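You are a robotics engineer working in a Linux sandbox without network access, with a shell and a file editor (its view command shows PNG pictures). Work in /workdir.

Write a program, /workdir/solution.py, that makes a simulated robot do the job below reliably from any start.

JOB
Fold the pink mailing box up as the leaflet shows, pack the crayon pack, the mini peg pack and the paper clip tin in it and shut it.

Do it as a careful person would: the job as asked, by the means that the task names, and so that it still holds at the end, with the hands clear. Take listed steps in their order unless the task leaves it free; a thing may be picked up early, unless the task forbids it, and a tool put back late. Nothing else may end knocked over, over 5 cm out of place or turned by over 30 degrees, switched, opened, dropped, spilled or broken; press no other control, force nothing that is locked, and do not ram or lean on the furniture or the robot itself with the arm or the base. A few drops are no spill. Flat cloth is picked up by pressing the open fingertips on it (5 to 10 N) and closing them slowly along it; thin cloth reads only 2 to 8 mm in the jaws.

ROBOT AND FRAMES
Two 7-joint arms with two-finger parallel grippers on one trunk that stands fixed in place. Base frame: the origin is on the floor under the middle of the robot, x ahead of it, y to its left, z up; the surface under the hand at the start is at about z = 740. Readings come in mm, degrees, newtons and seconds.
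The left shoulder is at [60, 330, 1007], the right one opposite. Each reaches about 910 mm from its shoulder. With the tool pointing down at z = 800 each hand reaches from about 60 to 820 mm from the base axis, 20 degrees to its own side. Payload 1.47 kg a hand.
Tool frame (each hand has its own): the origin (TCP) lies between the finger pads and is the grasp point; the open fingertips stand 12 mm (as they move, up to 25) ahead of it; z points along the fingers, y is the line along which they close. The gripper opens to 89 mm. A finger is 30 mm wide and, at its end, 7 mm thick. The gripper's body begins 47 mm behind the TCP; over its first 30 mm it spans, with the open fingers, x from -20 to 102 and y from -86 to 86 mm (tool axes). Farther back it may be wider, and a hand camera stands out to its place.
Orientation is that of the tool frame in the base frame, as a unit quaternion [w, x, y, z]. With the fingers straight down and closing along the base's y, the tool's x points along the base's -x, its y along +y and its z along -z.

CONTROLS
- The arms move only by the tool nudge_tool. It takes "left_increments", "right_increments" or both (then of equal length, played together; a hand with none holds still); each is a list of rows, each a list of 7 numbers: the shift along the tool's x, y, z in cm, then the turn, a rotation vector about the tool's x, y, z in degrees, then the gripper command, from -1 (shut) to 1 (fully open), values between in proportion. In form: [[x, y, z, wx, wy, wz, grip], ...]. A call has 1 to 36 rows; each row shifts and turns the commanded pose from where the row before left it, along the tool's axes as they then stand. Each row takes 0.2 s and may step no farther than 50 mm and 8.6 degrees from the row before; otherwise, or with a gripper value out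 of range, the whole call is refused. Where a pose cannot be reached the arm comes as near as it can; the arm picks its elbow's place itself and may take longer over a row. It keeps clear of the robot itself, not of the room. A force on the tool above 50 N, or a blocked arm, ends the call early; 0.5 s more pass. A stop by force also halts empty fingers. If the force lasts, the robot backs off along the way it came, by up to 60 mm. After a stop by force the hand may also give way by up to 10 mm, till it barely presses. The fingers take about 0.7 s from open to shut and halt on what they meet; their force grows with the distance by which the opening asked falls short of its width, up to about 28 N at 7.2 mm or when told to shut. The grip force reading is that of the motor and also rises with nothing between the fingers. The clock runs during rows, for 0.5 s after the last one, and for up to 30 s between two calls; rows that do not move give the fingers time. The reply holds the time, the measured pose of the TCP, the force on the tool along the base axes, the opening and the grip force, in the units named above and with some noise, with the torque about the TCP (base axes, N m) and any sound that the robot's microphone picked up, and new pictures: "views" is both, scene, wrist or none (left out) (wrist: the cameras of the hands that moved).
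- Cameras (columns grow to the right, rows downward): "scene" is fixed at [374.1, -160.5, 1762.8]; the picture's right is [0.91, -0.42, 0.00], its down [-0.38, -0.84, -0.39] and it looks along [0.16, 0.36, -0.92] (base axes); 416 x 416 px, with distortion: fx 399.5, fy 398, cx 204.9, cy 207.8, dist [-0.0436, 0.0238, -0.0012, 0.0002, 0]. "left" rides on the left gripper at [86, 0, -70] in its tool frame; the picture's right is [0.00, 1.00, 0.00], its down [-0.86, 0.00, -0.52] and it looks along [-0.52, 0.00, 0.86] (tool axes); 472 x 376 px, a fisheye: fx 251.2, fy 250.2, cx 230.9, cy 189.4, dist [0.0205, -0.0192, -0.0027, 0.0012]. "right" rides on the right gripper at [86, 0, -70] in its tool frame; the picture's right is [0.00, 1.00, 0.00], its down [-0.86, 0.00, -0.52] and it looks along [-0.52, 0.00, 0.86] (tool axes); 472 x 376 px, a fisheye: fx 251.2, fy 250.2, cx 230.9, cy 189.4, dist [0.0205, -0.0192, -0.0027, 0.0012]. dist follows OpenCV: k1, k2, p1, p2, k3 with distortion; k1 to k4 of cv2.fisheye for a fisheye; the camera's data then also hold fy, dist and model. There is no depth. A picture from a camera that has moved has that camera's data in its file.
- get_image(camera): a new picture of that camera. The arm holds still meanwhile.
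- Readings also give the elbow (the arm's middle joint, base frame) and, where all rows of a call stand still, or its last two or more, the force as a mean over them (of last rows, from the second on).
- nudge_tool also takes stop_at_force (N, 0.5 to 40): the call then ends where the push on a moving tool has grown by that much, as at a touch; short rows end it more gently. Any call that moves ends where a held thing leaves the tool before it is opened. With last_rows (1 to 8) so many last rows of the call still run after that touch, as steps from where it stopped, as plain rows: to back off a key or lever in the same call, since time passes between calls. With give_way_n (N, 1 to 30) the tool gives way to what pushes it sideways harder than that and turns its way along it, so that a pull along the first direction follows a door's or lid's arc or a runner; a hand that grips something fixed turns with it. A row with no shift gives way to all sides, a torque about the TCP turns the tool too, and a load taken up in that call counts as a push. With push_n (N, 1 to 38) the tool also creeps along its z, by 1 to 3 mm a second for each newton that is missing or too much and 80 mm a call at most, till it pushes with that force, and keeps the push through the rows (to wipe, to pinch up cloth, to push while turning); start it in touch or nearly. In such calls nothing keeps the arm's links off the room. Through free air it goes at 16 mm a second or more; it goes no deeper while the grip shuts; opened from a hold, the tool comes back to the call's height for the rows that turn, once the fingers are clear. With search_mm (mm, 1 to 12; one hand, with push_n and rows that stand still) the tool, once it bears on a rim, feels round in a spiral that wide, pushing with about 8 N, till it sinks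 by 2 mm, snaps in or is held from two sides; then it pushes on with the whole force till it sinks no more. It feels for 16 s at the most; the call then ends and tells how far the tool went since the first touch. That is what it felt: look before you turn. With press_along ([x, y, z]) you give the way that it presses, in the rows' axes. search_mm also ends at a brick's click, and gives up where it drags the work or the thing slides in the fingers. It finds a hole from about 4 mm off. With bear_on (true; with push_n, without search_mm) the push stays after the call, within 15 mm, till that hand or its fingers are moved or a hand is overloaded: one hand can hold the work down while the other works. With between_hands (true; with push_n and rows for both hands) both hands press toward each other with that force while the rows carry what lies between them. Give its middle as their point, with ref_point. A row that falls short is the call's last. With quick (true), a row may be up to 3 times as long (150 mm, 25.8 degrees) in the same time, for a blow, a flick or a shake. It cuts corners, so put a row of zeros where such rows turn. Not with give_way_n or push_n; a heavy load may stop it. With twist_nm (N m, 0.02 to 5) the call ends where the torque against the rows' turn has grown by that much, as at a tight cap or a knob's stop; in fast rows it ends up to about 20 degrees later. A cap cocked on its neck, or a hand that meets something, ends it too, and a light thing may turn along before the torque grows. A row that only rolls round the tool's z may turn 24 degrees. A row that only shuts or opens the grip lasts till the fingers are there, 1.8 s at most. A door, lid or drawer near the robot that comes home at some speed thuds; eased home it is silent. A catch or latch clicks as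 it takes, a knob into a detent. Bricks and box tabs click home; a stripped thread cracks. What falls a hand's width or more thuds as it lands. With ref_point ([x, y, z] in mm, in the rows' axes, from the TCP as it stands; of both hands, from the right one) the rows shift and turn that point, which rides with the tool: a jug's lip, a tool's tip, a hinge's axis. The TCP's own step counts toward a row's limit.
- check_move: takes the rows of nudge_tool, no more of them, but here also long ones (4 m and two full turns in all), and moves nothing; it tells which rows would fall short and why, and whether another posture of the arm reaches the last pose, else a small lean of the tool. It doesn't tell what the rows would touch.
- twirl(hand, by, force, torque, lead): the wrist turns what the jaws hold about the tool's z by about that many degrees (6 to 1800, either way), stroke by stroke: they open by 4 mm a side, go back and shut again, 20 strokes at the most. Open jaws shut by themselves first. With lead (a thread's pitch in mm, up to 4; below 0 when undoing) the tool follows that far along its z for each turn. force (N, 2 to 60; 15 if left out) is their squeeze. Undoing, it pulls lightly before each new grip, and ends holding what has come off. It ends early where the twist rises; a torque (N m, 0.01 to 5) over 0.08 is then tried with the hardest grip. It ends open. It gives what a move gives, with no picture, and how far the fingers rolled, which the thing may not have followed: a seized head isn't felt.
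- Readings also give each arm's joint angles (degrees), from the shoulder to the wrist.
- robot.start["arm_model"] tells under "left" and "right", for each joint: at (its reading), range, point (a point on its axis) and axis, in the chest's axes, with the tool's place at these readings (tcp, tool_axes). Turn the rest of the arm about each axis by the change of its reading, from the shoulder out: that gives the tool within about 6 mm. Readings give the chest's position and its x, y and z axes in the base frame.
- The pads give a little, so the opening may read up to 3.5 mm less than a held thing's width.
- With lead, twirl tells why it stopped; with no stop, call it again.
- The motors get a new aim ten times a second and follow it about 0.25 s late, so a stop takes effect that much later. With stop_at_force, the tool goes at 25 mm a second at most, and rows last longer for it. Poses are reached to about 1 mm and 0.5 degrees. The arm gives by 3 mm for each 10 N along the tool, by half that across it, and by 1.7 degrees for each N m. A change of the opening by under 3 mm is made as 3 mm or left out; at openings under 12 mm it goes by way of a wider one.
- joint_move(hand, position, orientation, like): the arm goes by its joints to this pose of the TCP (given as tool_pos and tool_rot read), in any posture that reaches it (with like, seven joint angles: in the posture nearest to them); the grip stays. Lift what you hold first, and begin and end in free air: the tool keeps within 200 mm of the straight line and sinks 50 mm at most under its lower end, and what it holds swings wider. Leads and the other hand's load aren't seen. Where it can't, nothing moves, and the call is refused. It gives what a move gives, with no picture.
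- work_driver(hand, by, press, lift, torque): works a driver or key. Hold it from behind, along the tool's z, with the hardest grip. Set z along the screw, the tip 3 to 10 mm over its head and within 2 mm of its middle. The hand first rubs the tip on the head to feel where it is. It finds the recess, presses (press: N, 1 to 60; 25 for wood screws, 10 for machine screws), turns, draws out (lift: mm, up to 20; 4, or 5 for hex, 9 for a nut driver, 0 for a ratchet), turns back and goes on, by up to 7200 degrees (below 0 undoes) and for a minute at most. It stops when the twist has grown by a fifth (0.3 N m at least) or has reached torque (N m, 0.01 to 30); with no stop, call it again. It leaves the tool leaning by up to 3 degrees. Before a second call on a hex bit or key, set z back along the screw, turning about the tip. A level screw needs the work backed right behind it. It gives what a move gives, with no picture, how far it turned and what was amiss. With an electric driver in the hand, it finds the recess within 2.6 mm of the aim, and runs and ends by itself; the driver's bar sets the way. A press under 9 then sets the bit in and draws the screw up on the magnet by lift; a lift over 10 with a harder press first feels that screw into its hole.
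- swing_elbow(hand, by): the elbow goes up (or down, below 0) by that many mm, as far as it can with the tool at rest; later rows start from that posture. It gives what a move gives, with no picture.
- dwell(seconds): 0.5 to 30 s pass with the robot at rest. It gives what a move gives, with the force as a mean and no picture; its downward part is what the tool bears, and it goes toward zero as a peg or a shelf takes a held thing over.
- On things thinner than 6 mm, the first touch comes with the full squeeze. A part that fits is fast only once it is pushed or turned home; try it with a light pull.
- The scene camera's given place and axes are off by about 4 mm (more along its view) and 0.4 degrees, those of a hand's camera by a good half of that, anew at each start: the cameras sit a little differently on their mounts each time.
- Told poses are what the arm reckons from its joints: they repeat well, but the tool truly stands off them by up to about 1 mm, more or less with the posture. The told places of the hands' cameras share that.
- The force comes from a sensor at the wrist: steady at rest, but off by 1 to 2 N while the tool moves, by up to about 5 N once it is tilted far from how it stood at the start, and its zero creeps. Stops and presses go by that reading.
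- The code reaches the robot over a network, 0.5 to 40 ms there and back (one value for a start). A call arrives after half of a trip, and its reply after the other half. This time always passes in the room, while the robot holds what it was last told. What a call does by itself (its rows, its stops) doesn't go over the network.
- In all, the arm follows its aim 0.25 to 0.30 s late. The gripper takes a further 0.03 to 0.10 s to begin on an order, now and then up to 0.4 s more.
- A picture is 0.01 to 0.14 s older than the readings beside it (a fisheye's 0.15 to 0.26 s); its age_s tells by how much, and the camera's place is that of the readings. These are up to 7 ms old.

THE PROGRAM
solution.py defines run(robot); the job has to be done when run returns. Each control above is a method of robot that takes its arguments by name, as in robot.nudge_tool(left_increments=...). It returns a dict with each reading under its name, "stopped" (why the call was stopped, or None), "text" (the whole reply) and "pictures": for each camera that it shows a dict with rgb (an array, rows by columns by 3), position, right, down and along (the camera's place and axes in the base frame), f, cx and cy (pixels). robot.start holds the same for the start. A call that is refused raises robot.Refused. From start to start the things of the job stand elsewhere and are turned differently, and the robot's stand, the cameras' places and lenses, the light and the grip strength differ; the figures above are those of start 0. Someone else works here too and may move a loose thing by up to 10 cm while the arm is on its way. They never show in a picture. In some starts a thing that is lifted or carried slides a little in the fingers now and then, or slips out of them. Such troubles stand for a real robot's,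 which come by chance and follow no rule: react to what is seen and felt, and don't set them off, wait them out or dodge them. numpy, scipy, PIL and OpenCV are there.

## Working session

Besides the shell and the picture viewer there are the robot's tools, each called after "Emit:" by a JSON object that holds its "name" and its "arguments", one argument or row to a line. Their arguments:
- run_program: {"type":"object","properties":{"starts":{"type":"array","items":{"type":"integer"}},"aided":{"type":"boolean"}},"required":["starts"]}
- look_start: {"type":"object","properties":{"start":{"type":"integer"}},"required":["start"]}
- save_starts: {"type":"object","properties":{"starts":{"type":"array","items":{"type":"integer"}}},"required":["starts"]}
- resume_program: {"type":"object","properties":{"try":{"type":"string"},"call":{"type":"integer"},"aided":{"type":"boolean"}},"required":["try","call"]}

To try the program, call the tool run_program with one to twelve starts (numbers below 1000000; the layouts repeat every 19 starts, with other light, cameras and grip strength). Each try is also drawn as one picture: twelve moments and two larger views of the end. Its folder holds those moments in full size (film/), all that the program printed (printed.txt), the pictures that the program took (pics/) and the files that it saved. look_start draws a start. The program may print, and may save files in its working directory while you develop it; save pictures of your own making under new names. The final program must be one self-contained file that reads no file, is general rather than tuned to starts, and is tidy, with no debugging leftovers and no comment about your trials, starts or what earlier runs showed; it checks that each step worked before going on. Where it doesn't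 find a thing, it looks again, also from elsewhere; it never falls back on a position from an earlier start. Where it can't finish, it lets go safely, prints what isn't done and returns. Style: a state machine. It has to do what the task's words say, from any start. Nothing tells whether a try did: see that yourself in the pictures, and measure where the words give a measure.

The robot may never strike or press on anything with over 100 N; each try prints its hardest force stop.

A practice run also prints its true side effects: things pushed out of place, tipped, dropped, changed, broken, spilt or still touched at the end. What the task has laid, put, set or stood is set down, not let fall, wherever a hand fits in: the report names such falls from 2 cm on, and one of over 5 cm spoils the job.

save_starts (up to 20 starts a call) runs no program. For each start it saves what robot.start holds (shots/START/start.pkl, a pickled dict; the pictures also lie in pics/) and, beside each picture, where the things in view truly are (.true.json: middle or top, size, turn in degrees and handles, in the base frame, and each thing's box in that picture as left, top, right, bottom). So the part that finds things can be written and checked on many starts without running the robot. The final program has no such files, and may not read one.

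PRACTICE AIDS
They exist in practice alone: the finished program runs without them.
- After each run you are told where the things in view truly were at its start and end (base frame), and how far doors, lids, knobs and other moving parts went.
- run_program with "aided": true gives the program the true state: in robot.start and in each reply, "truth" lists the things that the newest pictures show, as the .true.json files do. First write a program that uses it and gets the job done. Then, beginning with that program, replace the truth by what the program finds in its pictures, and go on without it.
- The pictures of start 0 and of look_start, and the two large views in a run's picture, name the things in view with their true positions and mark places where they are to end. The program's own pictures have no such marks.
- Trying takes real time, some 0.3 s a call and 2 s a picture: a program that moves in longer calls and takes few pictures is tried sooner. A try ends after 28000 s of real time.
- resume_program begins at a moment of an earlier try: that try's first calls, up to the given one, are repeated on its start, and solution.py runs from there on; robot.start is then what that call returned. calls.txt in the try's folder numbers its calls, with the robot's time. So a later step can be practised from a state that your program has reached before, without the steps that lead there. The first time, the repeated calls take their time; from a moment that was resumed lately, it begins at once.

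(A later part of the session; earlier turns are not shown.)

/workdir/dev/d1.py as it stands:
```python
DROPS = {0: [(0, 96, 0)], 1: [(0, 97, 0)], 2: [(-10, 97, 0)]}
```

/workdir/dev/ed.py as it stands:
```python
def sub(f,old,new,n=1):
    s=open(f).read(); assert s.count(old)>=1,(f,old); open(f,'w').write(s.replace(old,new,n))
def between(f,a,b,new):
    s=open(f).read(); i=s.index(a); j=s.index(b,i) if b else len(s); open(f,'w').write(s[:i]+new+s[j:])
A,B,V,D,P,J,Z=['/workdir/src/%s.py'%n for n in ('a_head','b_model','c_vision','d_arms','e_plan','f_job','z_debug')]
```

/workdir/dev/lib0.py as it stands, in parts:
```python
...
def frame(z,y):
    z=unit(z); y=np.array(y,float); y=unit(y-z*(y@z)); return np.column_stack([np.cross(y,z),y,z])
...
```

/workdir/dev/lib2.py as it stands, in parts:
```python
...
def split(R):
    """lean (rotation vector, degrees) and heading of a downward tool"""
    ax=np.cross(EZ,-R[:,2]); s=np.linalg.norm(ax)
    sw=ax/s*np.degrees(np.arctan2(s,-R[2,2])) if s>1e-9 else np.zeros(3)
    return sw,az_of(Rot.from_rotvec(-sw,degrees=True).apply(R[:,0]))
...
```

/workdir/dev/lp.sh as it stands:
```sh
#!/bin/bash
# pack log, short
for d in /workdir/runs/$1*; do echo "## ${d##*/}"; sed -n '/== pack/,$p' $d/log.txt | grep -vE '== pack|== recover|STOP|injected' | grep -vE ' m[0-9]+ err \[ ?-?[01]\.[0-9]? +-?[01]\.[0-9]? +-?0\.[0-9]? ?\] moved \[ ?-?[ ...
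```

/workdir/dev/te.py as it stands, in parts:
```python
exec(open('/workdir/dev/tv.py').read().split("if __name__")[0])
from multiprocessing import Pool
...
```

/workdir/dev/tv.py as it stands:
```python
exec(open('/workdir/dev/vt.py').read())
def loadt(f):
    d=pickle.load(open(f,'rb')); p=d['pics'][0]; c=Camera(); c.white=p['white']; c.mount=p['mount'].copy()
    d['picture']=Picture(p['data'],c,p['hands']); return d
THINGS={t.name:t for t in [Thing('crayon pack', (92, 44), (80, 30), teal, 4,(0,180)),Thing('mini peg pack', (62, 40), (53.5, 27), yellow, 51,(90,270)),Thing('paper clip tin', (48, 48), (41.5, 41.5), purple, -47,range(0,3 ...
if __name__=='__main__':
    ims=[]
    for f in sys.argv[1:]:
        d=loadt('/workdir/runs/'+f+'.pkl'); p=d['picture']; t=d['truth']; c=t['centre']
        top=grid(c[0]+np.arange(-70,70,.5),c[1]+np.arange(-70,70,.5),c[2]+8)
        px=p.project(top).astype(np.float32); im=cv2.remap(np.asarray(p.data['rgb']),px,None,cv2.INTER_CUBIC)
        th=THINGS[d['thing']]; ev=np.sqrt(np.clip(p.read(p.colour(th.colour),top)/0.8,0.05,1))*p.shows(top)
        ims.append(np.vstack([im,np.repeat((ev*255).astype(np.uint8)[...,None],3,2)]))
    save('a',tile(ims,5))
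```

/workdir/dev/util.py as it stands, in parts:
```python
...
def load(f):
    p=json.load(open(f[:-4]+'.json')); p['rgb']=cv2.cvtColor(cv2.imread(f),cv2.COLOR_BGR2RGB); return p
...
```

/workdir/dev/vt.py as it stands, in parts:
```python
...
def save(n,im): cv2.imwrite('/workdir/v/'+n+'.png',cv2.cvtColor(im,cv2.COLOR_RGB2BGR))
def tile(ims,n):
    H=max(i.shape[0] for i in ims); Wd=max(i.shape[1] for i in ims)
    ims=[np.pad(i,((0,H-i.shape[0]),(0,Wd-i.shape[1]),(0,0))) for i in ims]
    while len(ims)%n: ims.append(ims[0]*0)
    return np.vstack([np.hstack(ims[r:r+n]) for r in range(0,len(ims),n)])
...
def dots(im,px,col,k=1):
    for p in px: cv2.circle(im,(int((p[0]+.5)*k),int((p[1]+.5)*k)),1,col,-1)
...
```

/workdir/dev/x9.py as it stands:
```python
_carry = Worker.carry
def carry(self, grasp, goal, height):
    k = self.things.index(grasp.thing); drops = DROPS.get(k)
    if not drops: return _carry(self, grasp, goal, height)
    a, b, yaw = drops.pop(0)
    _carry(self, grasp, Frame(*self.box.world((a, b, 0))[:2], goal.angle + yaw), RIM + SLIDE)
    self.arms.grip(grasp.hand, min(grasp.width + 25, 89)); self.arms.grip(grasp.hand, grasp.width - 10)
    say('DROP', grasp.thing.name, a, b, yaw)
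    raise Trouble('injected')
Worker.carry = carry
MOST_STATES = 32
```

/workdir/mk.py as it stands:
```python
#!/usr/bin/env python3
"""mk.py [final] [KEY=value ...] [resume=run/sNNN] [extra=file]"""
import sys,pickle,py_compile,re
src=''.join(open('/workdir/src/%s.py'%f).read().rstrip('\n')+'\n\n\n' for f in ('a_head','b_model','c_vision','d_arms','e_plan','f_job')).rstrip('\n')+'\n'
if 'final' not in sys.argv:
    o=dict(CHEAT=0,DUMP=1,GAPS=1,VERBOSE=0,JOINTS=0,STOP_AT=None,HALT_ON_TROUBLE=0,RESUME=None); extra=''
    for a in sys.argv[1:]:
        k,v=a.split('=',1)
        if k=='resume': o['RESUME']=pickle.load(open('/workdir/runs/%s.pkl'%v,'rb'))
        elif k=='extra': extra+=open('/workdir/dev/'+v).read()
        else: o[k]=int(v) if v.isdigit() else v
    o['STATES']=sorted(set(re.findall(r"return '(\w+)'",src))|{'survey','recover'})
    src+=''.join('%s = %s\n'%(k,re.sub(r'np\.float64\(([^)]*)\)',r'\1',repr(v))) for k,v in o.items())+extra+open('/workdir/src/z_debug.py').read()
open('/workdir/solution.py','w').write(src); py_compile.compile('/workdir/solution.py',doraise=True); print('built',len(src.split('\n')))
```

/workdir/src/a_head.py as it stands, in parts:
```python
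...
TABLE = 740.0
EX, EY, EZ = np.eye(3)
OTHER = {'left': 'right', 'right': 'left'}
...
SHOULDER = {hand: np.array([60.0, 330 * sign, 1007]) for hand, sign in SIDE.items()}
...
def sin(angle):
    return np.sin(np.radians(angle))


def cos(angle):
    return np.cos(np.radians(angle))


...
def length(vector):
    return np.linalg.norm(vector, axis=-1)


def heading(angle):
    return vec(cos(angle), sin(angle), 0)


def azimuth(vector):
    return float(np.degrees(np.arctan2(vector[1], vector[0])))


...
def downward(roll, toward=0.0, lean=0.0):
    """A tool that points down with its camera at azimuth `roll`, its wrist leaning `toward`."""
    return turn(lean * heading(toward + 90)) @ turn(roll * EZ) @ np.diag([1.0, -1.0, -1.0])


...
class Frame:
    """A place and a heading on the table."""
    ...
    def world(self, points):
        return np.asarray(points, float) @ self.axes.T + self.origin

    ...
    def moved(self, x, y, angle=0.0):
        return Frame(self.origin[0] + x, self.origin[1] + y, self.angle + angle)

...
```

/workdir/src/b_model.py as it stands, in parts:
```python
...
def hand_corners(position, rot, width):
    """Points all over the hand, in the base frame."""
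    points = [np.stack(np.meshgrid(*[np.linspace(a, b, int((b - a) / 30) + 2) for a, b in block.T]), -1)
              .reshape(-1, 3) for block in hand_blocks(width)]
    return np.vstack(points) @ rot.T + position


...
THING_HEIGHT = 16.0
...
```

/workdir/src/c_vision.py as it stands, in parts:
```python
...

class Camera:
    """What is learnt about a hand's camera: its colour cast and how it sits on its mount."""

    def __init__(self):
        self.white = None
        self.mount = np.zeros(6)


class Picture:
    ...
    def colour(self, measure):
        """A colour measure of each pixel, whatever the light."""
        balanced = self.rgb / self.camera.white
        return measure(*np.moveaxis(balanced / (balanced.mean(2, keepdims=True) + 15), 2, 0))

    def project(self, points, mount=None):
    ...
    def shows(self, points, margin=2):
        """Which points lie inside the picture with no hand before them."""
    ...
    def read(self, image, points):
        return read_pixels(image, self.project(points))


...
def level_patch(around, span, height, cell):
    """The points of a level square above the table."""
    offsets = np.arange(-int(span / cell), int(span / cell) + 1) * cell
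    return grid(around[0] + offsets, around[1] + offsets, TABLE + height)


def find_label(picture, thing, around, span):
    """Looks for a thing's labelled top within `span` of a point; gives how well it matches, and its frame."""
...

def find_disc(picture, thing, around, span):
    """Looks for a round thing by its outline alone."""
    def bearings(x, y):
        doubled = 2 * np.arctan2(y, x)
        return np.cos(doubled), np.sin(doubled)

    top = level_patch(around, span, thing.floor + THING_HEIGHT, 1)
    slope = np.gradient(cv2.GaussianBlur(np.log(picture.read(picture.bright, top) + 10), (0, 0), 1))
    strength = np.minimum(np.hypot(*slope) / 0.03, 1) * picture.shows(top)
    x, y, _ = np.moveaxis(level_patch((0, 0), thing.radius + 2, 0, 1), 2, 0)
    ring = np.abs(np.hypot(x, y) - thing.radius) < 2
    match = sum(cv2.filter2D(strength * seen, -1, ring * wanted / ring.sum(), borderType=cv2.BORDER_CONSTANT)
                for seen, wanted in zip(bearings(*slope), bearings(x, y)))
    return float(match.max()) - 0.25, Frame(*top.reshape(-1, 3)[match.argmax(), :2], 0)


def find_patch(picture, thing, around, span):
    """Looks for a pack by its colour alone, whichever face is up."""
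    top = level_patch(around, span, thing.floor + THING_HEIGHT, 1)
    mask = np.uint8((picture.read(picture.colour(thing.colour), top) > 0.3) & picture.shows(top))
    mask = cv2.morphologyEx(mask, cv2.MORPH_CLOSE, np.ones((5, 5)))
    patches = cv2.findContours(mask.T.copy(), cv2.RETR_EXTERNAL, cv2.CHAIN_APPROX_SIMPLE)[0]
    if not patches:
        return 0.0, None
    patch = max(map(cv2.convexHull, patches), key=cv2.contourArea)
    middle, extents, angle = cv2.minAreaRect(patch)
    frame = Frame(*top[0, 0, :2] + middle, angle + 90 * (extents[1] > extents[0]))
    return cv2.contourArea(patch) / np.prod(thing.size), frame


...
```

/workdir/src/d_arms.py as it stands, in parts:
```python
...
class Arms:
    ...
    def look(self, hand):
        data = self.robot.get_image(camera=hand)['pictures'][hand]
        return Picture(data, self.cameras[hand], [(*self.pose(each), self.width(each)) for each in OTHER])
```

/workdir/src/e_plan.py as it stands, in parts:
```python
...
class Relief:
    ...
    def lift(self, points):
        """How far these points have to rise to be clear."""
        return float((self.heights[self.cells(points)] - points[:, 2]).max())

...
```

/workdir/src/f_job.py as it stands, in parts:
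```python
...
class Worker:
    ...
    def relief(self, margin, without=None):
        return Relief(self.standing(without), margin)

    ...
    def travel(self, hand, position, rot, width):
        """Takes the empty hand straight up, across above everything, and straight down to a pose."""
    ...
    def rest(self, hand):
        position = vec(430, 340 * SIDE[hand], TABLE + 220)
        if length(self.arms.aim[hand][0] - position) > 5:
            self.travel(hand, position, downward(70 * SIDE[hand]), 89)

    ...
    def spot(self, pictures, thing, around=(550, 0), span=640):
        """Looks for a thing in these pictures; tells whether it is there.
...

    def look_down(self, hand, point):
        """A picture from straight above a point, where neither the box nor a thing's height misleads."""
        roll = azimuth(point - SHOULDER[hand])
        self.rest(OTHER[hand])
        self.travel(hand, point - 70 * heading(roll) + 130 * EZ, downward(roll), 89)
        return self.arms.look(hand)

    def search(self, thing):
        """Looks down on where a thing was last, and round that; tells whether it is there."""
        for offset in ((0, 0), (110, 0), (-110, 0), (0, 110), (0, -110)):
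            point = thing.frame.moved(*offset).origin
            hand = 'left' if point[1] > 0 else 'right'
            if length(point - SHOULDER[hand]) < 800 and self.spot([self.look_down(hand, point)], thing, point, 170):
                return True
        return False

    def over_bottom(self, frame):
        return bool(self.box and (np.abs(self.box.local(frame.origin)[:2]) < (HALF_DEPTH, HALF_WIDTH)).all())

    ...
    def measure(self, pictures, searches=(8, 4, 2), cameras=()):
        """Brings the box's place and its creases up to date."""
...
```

View /workdir/v/b.png

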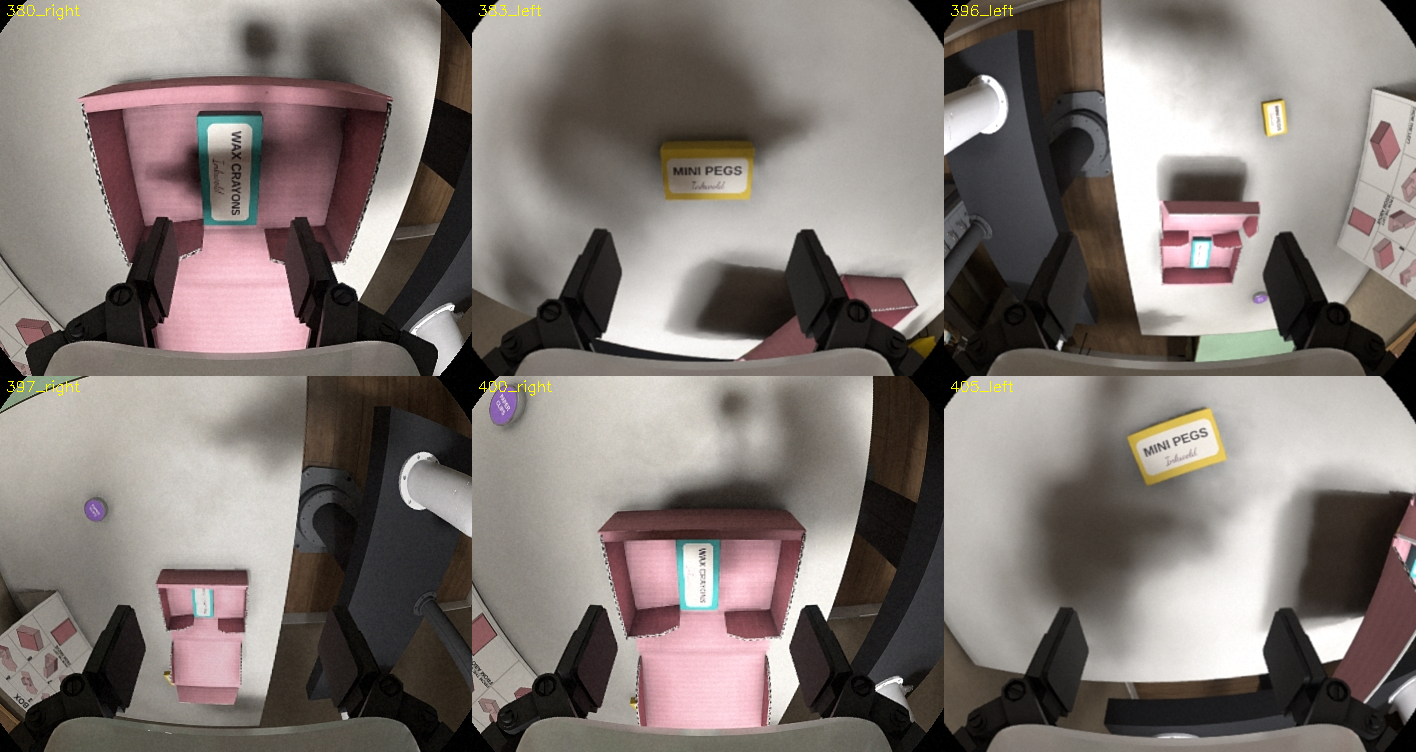

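View /workdir/v/a.png

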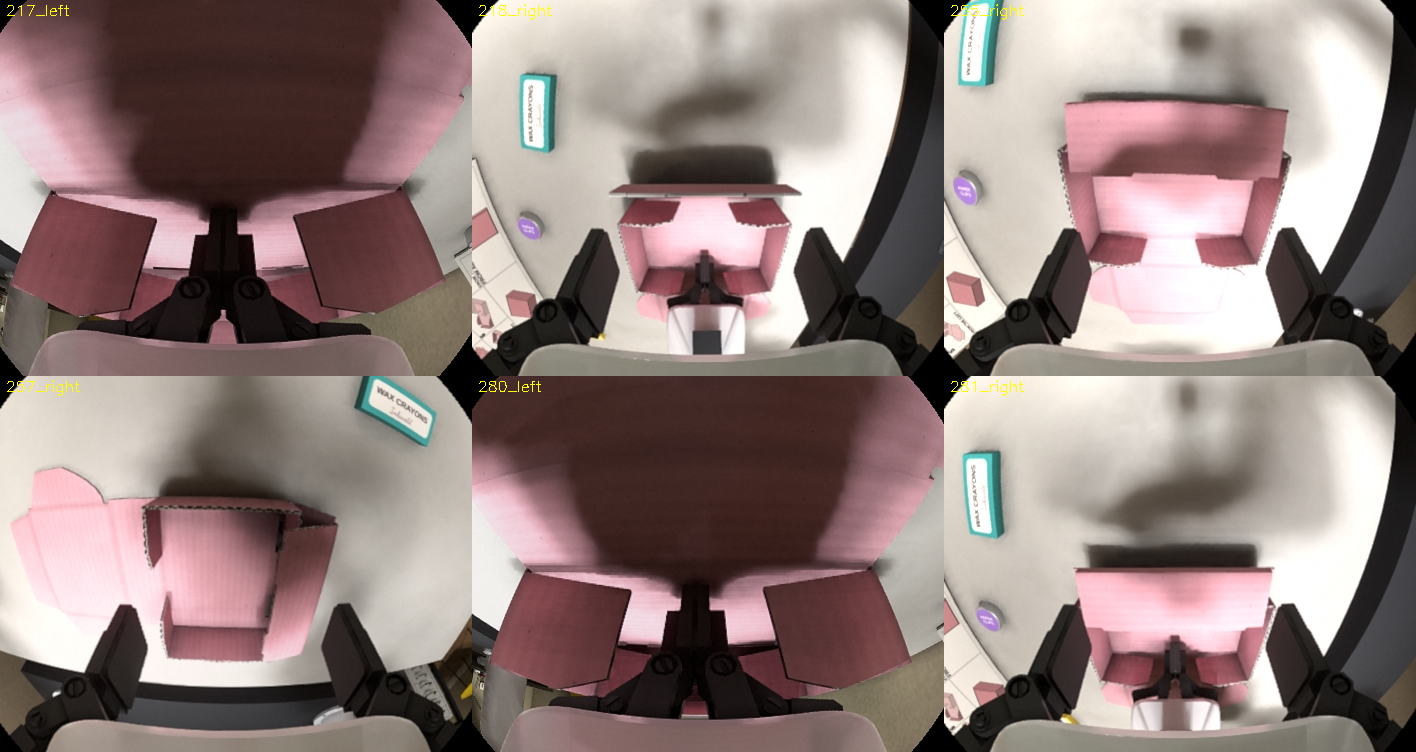

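```bash
cd /workdir; ls runs/069_start12/t*.pkl | xargs -n1 basename | tr '\n' ' '; cat > dev/td.py <<'E'
exec(open('/workdir/dev/tv.py').read().split("if __name__")[0])
ims=[]
tin=THINGS['paper clip tin']
for f in sys.argv[1:]:
    d=loadt('/workdir/runs/'+f+'.pkl'); p=d['picture']; tin.floor=d.get('floor',0)
    im=np.asarray(p.data['rgb']).copy()
    sc,fr=find_disc(p,tin,d['around'],170)
    ring=fr.world(np.array([24*heading(a)+16*EZ for a in range(0,360,15)])); dots(im,p.project(ring),(255,0,0))
    cv2.putText(im,'%s %.2f'%(f[-4:],sc),(5,15),0,.5,(255,255,0),1); ims.append(im)
save('a',tile(ims,3))
E
grep -n "paper" runs/069_start12/log.txt | cut -c1-150 | head -20
```

```text
t294.pkl t315.pkl t323.pkl t329.pkl t340.pkl t347.pkl t366.pkl t373.pkl t381.pkl t388.pkl t399.pkl t405.pkl t424.pkl t431.pkl t439.pkl t452.pkl t458.pkl t464.pkl t477.pkl t479.pkl t485.pkl t498.pkl t500.pkl t514.pkl t516.pkl t522.pkl 37:405   look paper  label 0.46 miss 1  err [-1.5  0.5] 0 in box [286.  281.1   8. ] tilt 0
38:411 DROP paper clip tin -10 97 0
42:421   far paper  label 0.11 NOT SEEN up 40 err [-57.4   1.7] 0 in box [ -8.7 155.6   8. ] tilt 180
43:424   look paper  label 0.11 disc 0.28 miss 51 up 40 err [-106.4  -12.3] 0 in box [ -8.7 155.6   8. ] tilt 180
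46:431   look paper  label 0.09 disc 0.35 miss 1 up 40 err [-106.4  -11.3] 0 in box [-10.1 155.7   8. ] tilt 180
47:439   look paper  label 0.07 disc 0.23 NOT SEEN up 0 err [-205.7   -0.7] 0 in box [-10.1 155.7   8. ] tilt 180
48:439 TROUBLE pack the paper clip tin is not where it was
51:449   far paper  label 0.10 NOT SEEN up 0 err [-205.7   -0.7] 0 in box [-16.3 197.4   8. ] tilt 180
52:452   look paper  label 0.10 disc 0.24 miss 141 up 0 err [-304.7 -101.7] 0 in box [-16.3 197.4   8. ] tilt 180
55:458   look paper  label 0.10 disc 0.24 miss 82 up 0 err [-360.7 -161.7] 0 in box [-18.1 198.2   8. ] tilt 180
58:464   look paper  label 0.10 disc 0.21 NOT SEEN up 0 err [-360.7 -161.7] 0 in box [-18.4 198.4   8. ] tilt 180
59:464 TROUBLE pack the paper clip tin is not where it was
62:474   far paper  label 0.10 NOT SEEN up 0 err [-360.7 -161.7] 0 in box [-16.4 197.3   8. ] tilt 180
63:477   look paper  label 0.10 disc 0.19 NOT SEEN up 0 err [-360.7 -161.7] 0 in box [-16.4 197.3   8. ] tilt 180
64:479   look paper  label 0.11 disc 0.25 miss 72 up 0 err [-316.7 -218.7] 0 in box [-16.4 197.3   8. ] tilt 180
67:485   look paper  label 0.11 disc 0.19 NOT SEEN up 0 err [-316.7 -218.7] 0 in box [-18.3 198.5   8. ] tilt 180
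68:485 TROUBLE pack the paper clip tin is not where it was
71:495   far paper  label 0.11 NOT SEEN up 0 err [-316.7 -218.7] 0 in box [-16.3 197.2   8. ] tilt 180
72:498   look paper  label 0.11 disc 0.20 NOT SEEN up 0 err [-316.7 -218.7] 0 in box [-16.3 197.2   8. ] tilt 180
73:500   look paper  label 0.12 disc 0.20 NOT SEEN up 0 err [-316.7 -218.7] 0 in box [-16.3 197.2   8. ] tilt 180
```

```bash
cd /workdir; python3 dev/td.py 069_start12/t424 069_start12/t431 069_start12/t439 069_start12/t405 069_start12/t452 069_start12/t479
```

```text
(no output)
```

View /workdir/v/a.png

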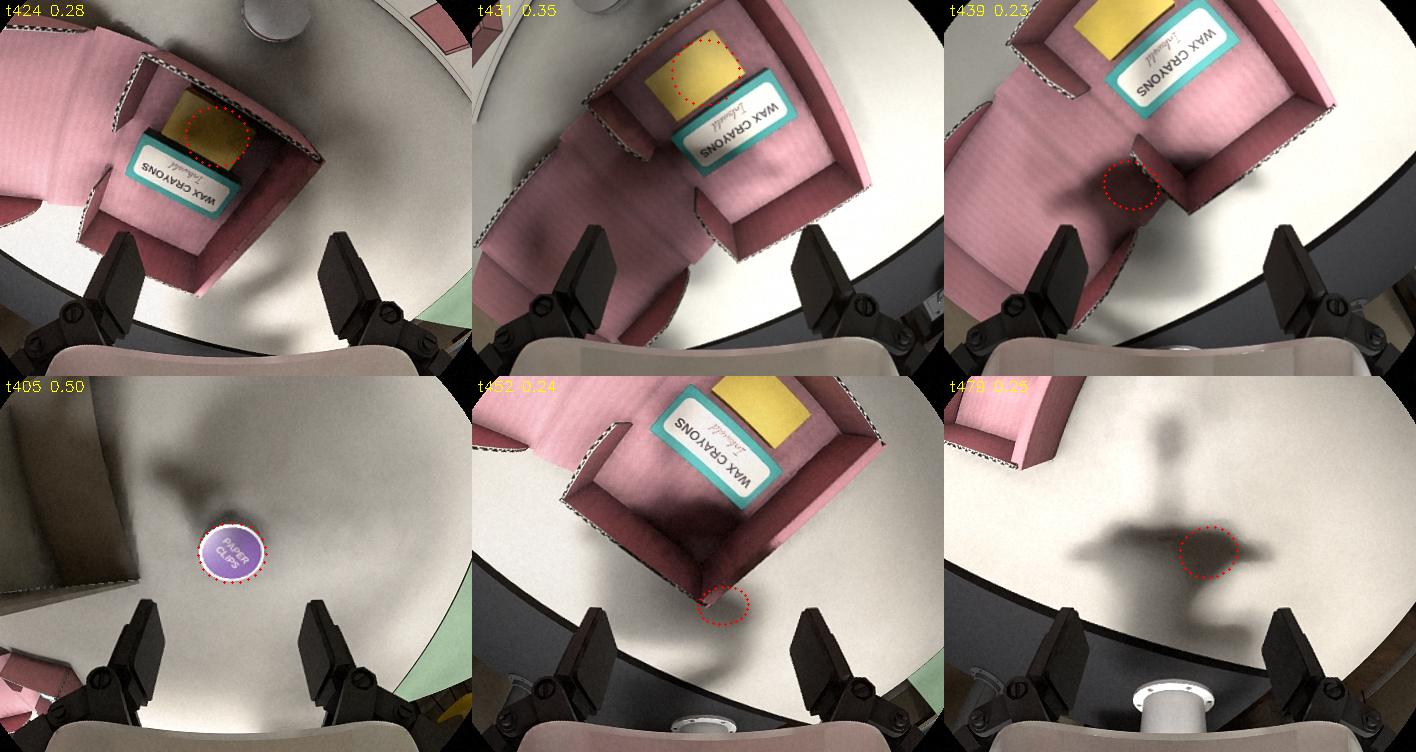

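```bash
cd /workdir; cat > /tmp/e.py <<'E'
exec(open('/workdir/dev/ed.py').read())
between(V,'def find_disc(','def find_patch(','''def find_disc(picture, thing, around, span):
    """Looks for the bare bottom of a tin: a colourless disc whose outline is sharper than a shadow's."""
    def bearings(x, y):
        doubled = 2 * np.arctan2(y, x)
        return np.cos(doubled), np.sin(doubled)

    def mean_over(image, weights, area):
        return cv2.filter2D(np.float32(image), -1, weights * area / area.sum(), borderType=cv2.BORDER_CONSTANT)

    top = level_patch(around, span, thing.floor + THING_HEIGHT, 1)
    level = np.log(picture.read(picture.bright, top) + 10)
    slope, soft_slope = (np.gradient(cv2.GaussianBlur(level, (0, 0), blur)) for blur in (1, 4))
    strength = np.clip((np.hypot(*slope) - np.hypot(*soft_slope)) / 0.01, 0, 1) * picture.shows(top)
    x, y, _ = np.moveaxis(level_patch((0, 0), thing.radius + 2, 0, 1), 2, 0)
    outside = np.hypot(x, y) - thing.radius
    match = sum(mean_over(strength * seen, wanted, np.abs(outside) < 1.5)
                for seen, wanted in zip(bearings(*slope), bearings(x, y)))
    match -= mean_over(picture.read(picture.colour(chroma), top) > 0.25, 1, outside < -3)
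    return float(match.max()) - 0.15, Frame(*top.reshape(-1, 3)[match.argmax(), :2], 0)


''')
sub(V,'''class Camera:''','''def chroma(*channels):
    return np.ptp(channels, axis=0)


class Camera:''')
between(J,'    def look_down(','    def over_bottom(','''    def look_down(self, hand, point):
        """A picture from straight above a point, where neither the box nor a thing's height misleads."""
        roll = azimuth(point - SHOULDER[hand])
        position, rot = point - 45 * heading(roll) + 115 * EZ, downward(roll, roll + 180, 25)
        self.rest(OTHER[hand])
        self.travel(hand, position + max(self.relief(10).lift(hand_corners(position, rot, 89)) + 15, 0) * EZ, rot, 89)
        return self.arms.look(hand)

    def search(self, thing):
        """Looks down on where a thing was last, and round that; tells whether it is there."""
        for offset in ((0, 0), (150, 0), (0, 150), (0, -150), (-150, 0)):
            point = np.clip(thing.frame.moved(*offset).origin, (330, -450, 0), (780, 450, TABLE))
            if self.spot([self.look_down('left' if point[1] > 0 else 'right', point)], thing, point, 170):
                return True
        return False

''')
E
python3 /tmp/e.py; cat > dev/td2.py <<'E'
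exec(open('/workdir/dev/tv.py').read().split("if __name__")[0])
from multiprocessing import Pool
tin=THINGS['paper clip tin']
def one(f):
    d=loadt(f); t=d['truth']; p=d['picture']; tin.floor=0
    if d['thing']==tin.name: tin.floor=d.get('floor',0)
    sc,fr=find_disc(p,tin,d['around'],170)
    e=length(fr.origin[:2]-t['centre'][:2]) if t and d['thing']==tin.name else -1
    return f.split('runs/')[1][:-4],d['thing'][:5],round(sc,2),round(e),t and t['tilt'],round(find_label(p,tin,d['around'],170)[0],2)
fs=sorted(sum([glob.glob('/workdir/runs/'+p+'/t*.pkl') for p in sys.argv[1].split(',')],[]))
R=Pool(2).map(one,fs)
print('tin right', sorted((r[2],r[4]) for r in R if 0<=r[3]<8))
print('others', [r for r in sorted(R,key=lambda r:-r[2]) if not 0<=r[3]<8 and r[5]<0.3][:8])
E
python3 dev/td2.py '065*,068*,069*,067_start11,067_start12'
```

```text
tin right [(0.24, 180)]
others [('069_start12/t479', 'paper', 0.28, 385, 180, 0.11), ('069_start12/t516', 'paper', 0.26, 387, 180, 0.12), ('067_start11/t342', 'mini ', 0.25, -1, 0, 0.11), ('069_start12/t514', 'paper', 0.25, 483, 180, 0.11), ('069_start12/t498', 'paper', 0.23, 484, 180, 0.11), ('069_start12/t500', 'paper', 0.22, 388, 180, 0.12), ('067_start11/t315', 'crayo', 0.21, -1, 0, 0.14), ('069_start12/t458', 'paper', 0.2, 394, 180, 0.1)]
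```

```bash
cd /workdir; cat > /tmp/l.py <<'E'
import glob,pickle
for f in sorted(glob.glob('/workdir/runs/06[3-9]*/t*.pkl')):
    d=pickle.load(open(f,'rb')); t=d.get('truth')
    if t and d['thing'].startswith('paper') and t.get('tilt',0)>20 and '069' not in f: print(f,t['tilt'],t['centre'],d.get('around'),d.get('floor'),d.get('height'))
E
python3 /tmp/l.py | cut -c1-200 | head; python3 dev/td.py 069_start12/t424 069_start12/t479 069_start12/t516 067_start11/t342 069_start12/t514 069_start12/t405
```

```text
/workdir/runs/066_start1/t332.pkl 21 [434.0, -36.0, 759.0] [429.0150393  -35.70681601 740.        ] None 19.0
/workdir/runs/066_start6/t354.pkl 22 [439.0, -41.0, 759.0] [432.36831392 -39.60839767 740.        ] None 19.0
```

View /workdir/v/a.png

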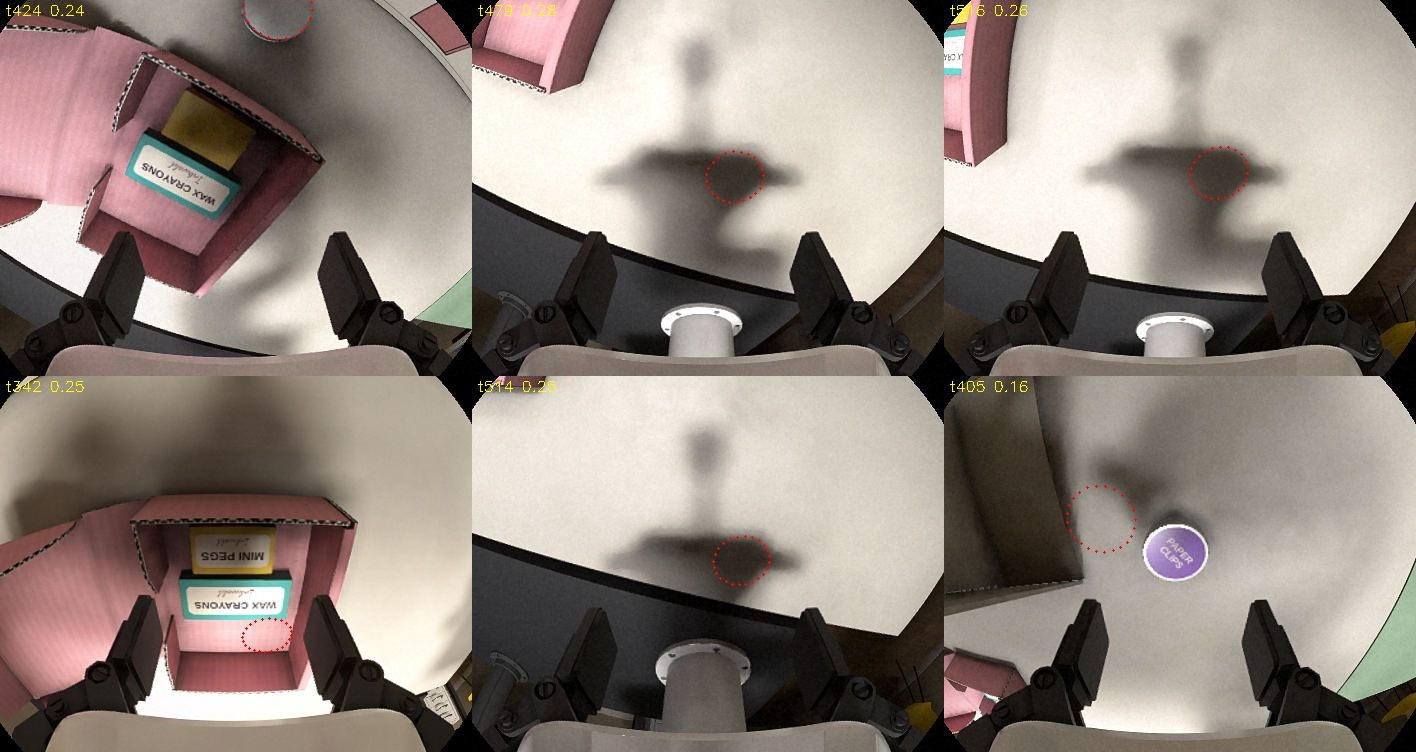

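```bash
cd /workdir; sed -i 's|np.clip((np.hypot(\*slope) - np.hypot(\*soft_slope)) / 0.01, 0, 1)|np.clip((np.hypot(*slope) - 1.6 * np.hypot(*soft_slope)) / 0.01, 0, 1)|' src/c_vision.py; python3 dev/td2.py '065*,068*,069*,067_start11,067_start12'; ls runs/067_start12/s3*.pkl | xargs -n1 basename | tr '\n' ' '; grep -n "== pack" runs/067_start12/log.txt | cut -c1-30
echo 'DROPS = {2: [(-10, 97, 0), (0, -76, 0), (75, -40, 0), (20, -97, 0)]}' > dev/d1.py; sed -i 's/MOST_STATES = 32/MOST_STATES = 40/' dev/x9.py; ./mk.py resume=067_start12/s292 extra=x9.py extra=d1.py STOP_AT=lower_lid
```

```text
tin right [(0.21, 180)]
others [('067_start11/t342', 'mini ', 0.18, -1, 0, 0.11), ('067_start11/t315', 'crayo', 0.15, -1, 0, 0.14), ('067_start12/t312', 'mini ', 0.15, -1, 0, 0.13), ('067_start12/t299', 'crayo', 0.12, -1, 0, 0.14), ('068_start12/t317', 'crayo', 0.12, -1, 180, 0.1), ('067_start11/t337', 'mini ', 0.11, -1, 0, 0.15), ('069_start12/t477', 'paper', 0.09, 543, 180, 0.1), ('067_start11/t323', 'mini ', 0.07, -1, 0, 0.13)]
s304.pkl s317.pkl s331.pkl s346.pkl s359.pkl s369.pkl 47:292 == pack t=594 S+=90 S-=
51:304 == pack t=619 S+=90 S-=
55:317 == pack t=649 S+=90 S-=
59:331 == pack t=679 S+=90 S-=
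built 1884
```

Emit:
{"name": "resume_program", "arguments": {
  "try": "067_start12",
  "call": 292,
  "aided": true
}}

```text
start 12: the program ran to its end; ended at 838 s after 113 calls; force stops 0; side effects: parcel clips was dropped, not set down; paper clip tin was let fall 7 cm into its place; picture: runs/071_start12/film.png
truly, at the start (base frame, mm): pink mailing box middle [487.0, 77.0, 741.0], turned 23.0 degrees; crayon pack middle [574.0, -441.0, 748.0], turned 130.0 degrees; pink mailing box inside top [486.0, 79.0, 743.0], turned 23.0 degrees; mini peg pack middle [645.0, 289.0, 748.0], turned -145.0 degrees; paper clip tin middle [749.0, -334.0, 748.0], turned -139.0 degrees; pink mailing box left front ear middle [418.0, -52.0, 741.0], turned to -0.0 degrees (shut 90.0, open 0.0); pink mailing box back wall middle [450.0, 163.0, 741.0], turned to -0.0 degrees (shut 90.0, open 0.0); pink mailing box lid middle [416.0, 244.0, 741.0], turned to -0.0 degrees (shut 90.0, open 0.0); pink mailing box inner wall middle [546.0, -63.0, 741.0], turned to -0.0 degrees (shut 90.0, open 0.0); pink mailing box left back ear middle [347.0, 119.0, 741.0], turned to 0.0 degrees (shut 90.0, open 0.0); pink mailing box left lid wing middle [322.0, 208.0, 741.0], turned to 0.0 degrees (shut 90.0, open 0.0); pink mailing box wall top middle [534.0, -36.0, 741.0], turned to -0.0 degrees (shut 90.0, open 0.0); pink mailing box right back ear middle [555.0, 206.0, 741.0], turned to 0.0 degrees (shut 90.0, open 0.0); pink mailing box right lid wing middle [509.0, 287.0, 741.0], turned to 0.0 degrees (shut 90.0, open 0.0); pink mailing box front wall middle [523.0, -9.0, 741.0], turned to -0.0 degrees (shut 90.0, open 0.0); pink mailing box lid flap middle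 [384.0, 321.0, 741.0], turned to 0.0 degrees (shut 90.0, open 0.0)
truly, at the end (base frame, mm): pink mailing box middle [477.0, -41.0, 741.0], turned -1.0 degrees; crayon pack middle [483.0, -38.0, 751.0], turned 88.0 degrees; pink mailing box inside top [477.0, -39.0, 743.0], turned -1.0 degrees; mini peg pack middle [526.0, -39.0, 751.0], turned -92.0 degrees; paper clip tin middle [426.0, -35.0, 751.0], turned -128.0 degrees; pink mailing box wall top middle [475.0, -104.0, 795.0], turned to 78.6 degrees (shut 90.0, open 0.0); pink mailing box right side middle [564.0, -43.0, 768.0], turned to 90.2 degrees (shut 90.0, open 0.0); pink mailing box inner wall middle [476.0, -100.0, 770.0], turned to 100.5 degrees (shut 90.0, open 0.0); pink mailing box front wall middle [475.0, -107.0, 768.0], turned to 89.6 degrees (shut 90.0, open 0.0); pink mailing box right back ear middle [536.0, 21.0, 768.0], turned to 89.6 degrees (shut 90.0, open 0.0); pink mailing box left front ear middle [418.0, -102.0, 769.0], turned to 89.6 degrees (shut 90.0, open 0.0); pink mailing box right lid wing middle [562.0, 112.0, 822.0], turned to 92.5 degrees (shut 90.0, open 0.0); pink mailing box lid flap middle [483.0, 179.0, 859.0], turned to 43.3 degrees (shut 90.0, open 0.0); pink mailing box back wall middle [479.0, 48.0, 756.0], turned to 33.0 degrees (shut 90.0, open 0.0); pink mailing box left back ear middle [421.0, 24.0, 769.0], turned to 90.2 degrees (shut 90.0, open 0.0); pink mailing box left side middle [390.0, -38.0, 768.0], turned to 88.7 degrees (shut 90.0, open 0.0)
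truly, parts that move: pink mailing box left front ear turns from 90 (shut) to 0 (open) degrees: -0 at the start, -0 to 89.6 on the way, 89.6 at the end; pink mailing box back wall turns from 90 (shut) to 0 (open) degrees: -0 at the start, -0 to 33.1 on the way, 33 at the end; pink mailing box lid turns from 90 (shut) to 0 (open) degrees: -0 at the start, -0 to 0.1 on the way, 0.1 at the end; pink mailing box inner wall turns from 90 (shut) to 0 (open) degrees: -0 at the start, -0 to 100.5 on the way, 100.5 at the end; pink mailing box left back ear turns from 90 (shut) to 0 (open) degrees: 0 at the start, 0 to 90.2 on the way, 90.2 at the end; pink mailing box left lid wing turns from 90 (shut) to 0 (open) degrees: 0 at the start, 0 to 93.8 on the way, 93.8 at the end; pink mailing box wall top turns from 90 (shut) to 0 (open) degrees: -0 at the start, -0 to 78.6 on the way, 78.6 at the end; pink mailing box right back ear turns from 90 (shut) to 0 (open) degrees: 0 at the start, 0 to 89.6 on the way, 89.6 at the end
Could not pack the things: injected.
Could not pack the things: injected.
405 END lower_lid t=838 S+=90 S-=89 FE+=90 FE-=90 BE+=90 BE-=90 W+=92 W-=94 F=43 BW=33 FW=90 WT=79 IW=100
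```

```bash
cd /workdir; dev/lp.sh 071 40
```

```text
## 071_start12
294 crayon L 0.58 miss 1 err [-0.5 1. ] 0 [397.8 110.8 8. ] tilt 0
303 crayon L 0.52 miss 0 err [0.3 0. ] 2 [-3. 3.7 11. ] tilt 0
306 mini p L 0.56 miss 2 err [ 1. -1.] -1 [-334.2 158. 8. ] tilt 0
315 mini p L 0.53 miss 0 err [1.3 0.5] 2 [-2.5 49.8 11. ] tilt 0
318 paper L 0.47 miss 1 err [-1.5 0.5] 0 [285.1 282.2 8. ] tilt 0
324 DROP paper clip tin -10 97 0
334 far paper L 0.10 NOT SEEN up 40 err [-51.8 0.8] 0 [ -9.6 147.7 8. ] tilt 180
337 paper L 0.11 disc 0.27 miss 49 up 40 err [-2.8 2.8] 0 [ -9.6 147.7 8. ] tilt 180
344 paper L 0.11 disc 0.45 miss 6 up 40 err [ 2.2 -0.2] 0 [-10.3 148.3 8. ] tilt 180
366 DROP paper clip tin 0 -76 0
376 far paper L 0.28 NOT SEEN up 40 err [-36.3 -2. ] 0 [ -3.2 -41.2 11. ] tilt 0
379 paper L 0.29 disc 0.05 NOT SEEN up 40 err [-36.3 -2. ] 0 [ -3.2 -41.2 11. ] tilt 0
381 paper L 0.29 disc 0.12 NOT SEEN up 40 err [-36.3 -2. ] 0 [ -3.2 -41.2 11. ] tilt 0
384 paper L 0.43 miss 37 up 40 err [ 0.7 -1. ] 0 [ -3.2 -41.2 11. ] tilt 0
405 END lower_lid t=838 S+=90 S-=89 FE+=90 FE-=90 BE+=90 BE-=90 W+=92 W-=94 F=43 BW=33 FW=90 WT=79 IW=100
```

```bash
cd /workdir; python3 dev/td.py 071_start12/t337 071_start12/t344 071_start12/t379 071_start12/t381 071_start12/t384; ls runs/071_start12/t*.pkl | xargs -n1 basename | tr '\n' ' '
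```

```text
t294.pkl t303.pkl t306.pkl t315.pkl t318.pkl t337.pkl t344.pkl t352.pkl t359.pkl t379.pkl t381.pkl t384.pkl t392.pkl t400.pkl 
```

View /workdir/v/a.png

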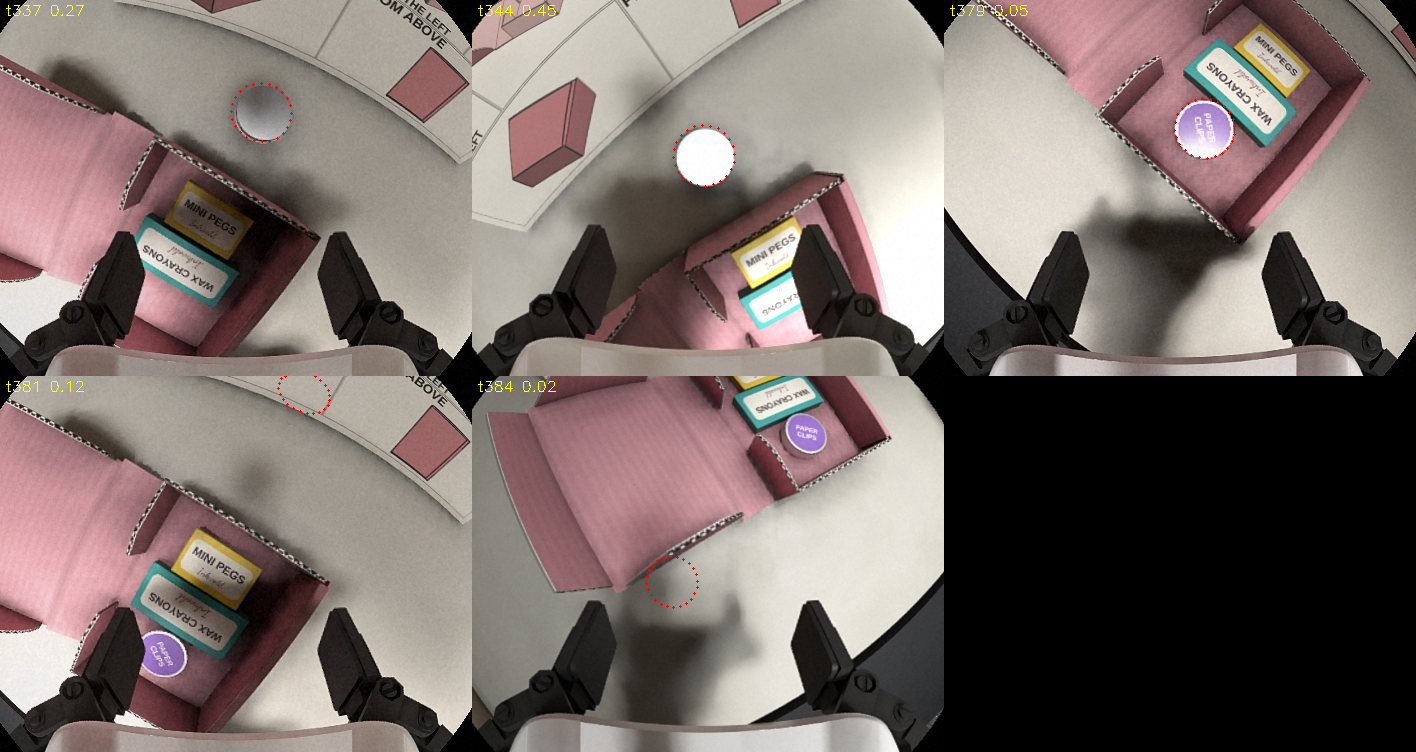

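```bash
cd /workdir; cat > /tmp/e.py <<'E'
exec(open('/workdir/dev/ed.py').read())
sub(V,'''def chroma(*channels):
    return np.ptp(channels, axis=0)
''','''def no_tin(*channels):
    return np.max([measure(*channels) for measure in (pink, teal, yellow)], 0)
''')
sub(V,"picture.colour(chroma), top) > 0.25","picture.colour(no_tin), top) > 0.2")
sub(V,"Looks for the bare bottom of a tin: a colourless disc whose outline is sharper than a shadow's.","Looks for a tin, whichever face is up: a disc whose outline is sharper than a shadow's.")
sub(V,"float(match.max()) - 0.15,","float(match.max()) - 0.12,")
E
python3 /tmp/e.py;  python3 dev/td2.py '065*,068*,069*,071*,067_start1[1-8]' | sed 's/, 0)/)/g' | cut -c1-900
```

```text
tin right [(0.24, 180), (0.3, 180), (0.31), (0.32), (0.36), (0.39), (0.43), (0.43), (0.46), (0.46, 180), (0.47), (0.48, 180), (0.49, 180), (0.55), (0.55), (0.56), (0.56), (0.57), (0.58), (0.59), (0.61), (0.61), (0.62), (0.62), (0.63), (0.64), (0.65), (0.65), (0.67), (0.68), (0.69)]
others [('067_start16/t316', 'crayo', 0.32, -1, 0, 0.27), ('067_start16/t065', 'crayo', 0.23, -1, 0, 0.22), ('067_start16/t321', 'crayo', 0.23, -1, 0, 0.13), ('067_start15/t315', 'crayo', 0.21, -1, 0, 0.11), ('067_start15/t329', 'mini ', 0.21, -1, 0, 0.15), ('067_start11/t337', 'mini ', 0.2, -1, 0, 0.15), ('067_start12/t312', 'mini ', 0.2, -1, 0, 0.13), ('067_start14/t298', 'crayo', 0.2, -1, 0, 0.12)]
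```

```bash
cd /workdir; python3 dev/td.py 067_start16/t316 067_start16/t065 067_start16/t321 067_start15/t315 067_start15/t329 067_start12/t312
```

```text
(no output)
```

View /workdir/v/a.png

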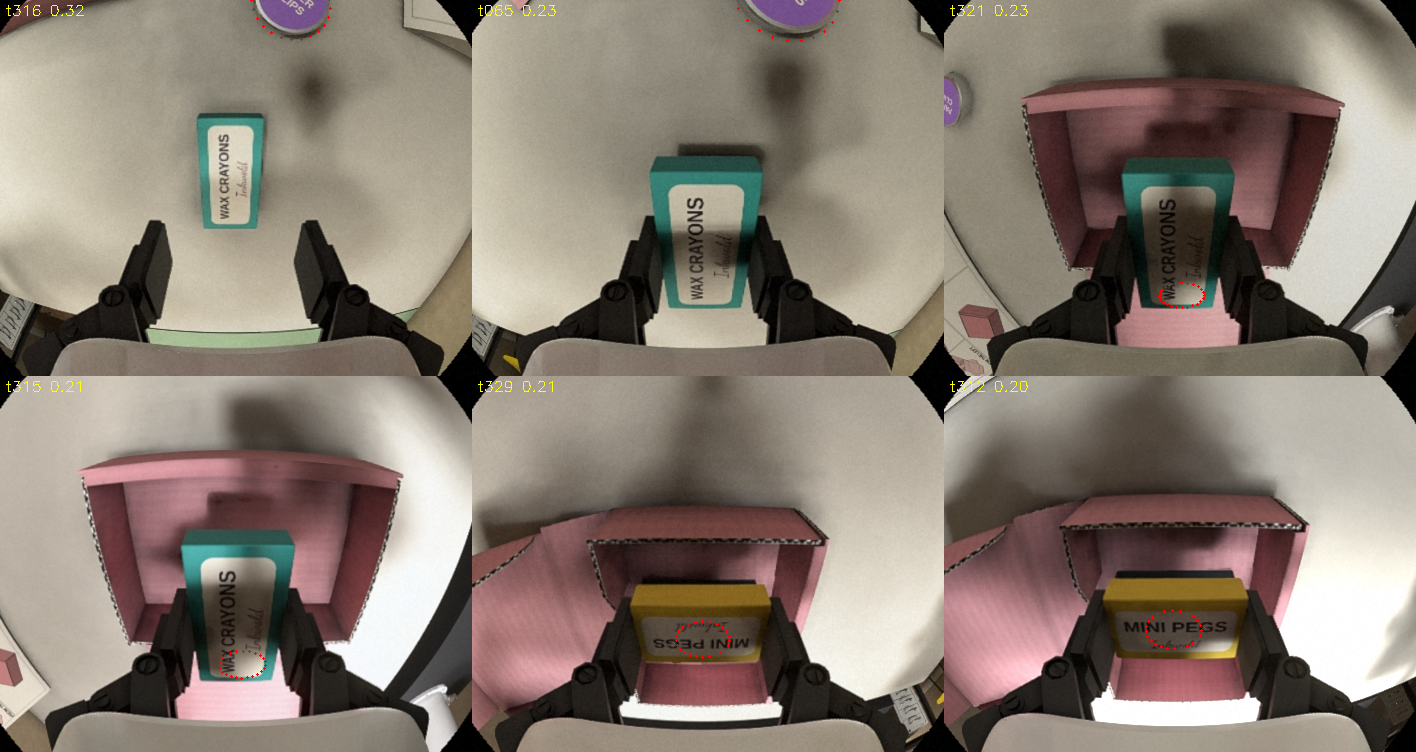

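```bash
cd /workdir; echo 'DROPS = {0: [(62, 0, 0), (0, 70, 60)], 1: [(-72, 50, 0), (0, 25, 0)], 2: [(72, -40, 0), (0, -22, 0)]}' > dev/d1.py; sed -i 's/MOST_STATES = 40/MOST_STATES = 60/' dev/x9.py; ./mk.py resume=067_start12/s292 extra=x9.py extra=d1.py STOP_AT=lower_lid
```

```text
built 1884
```

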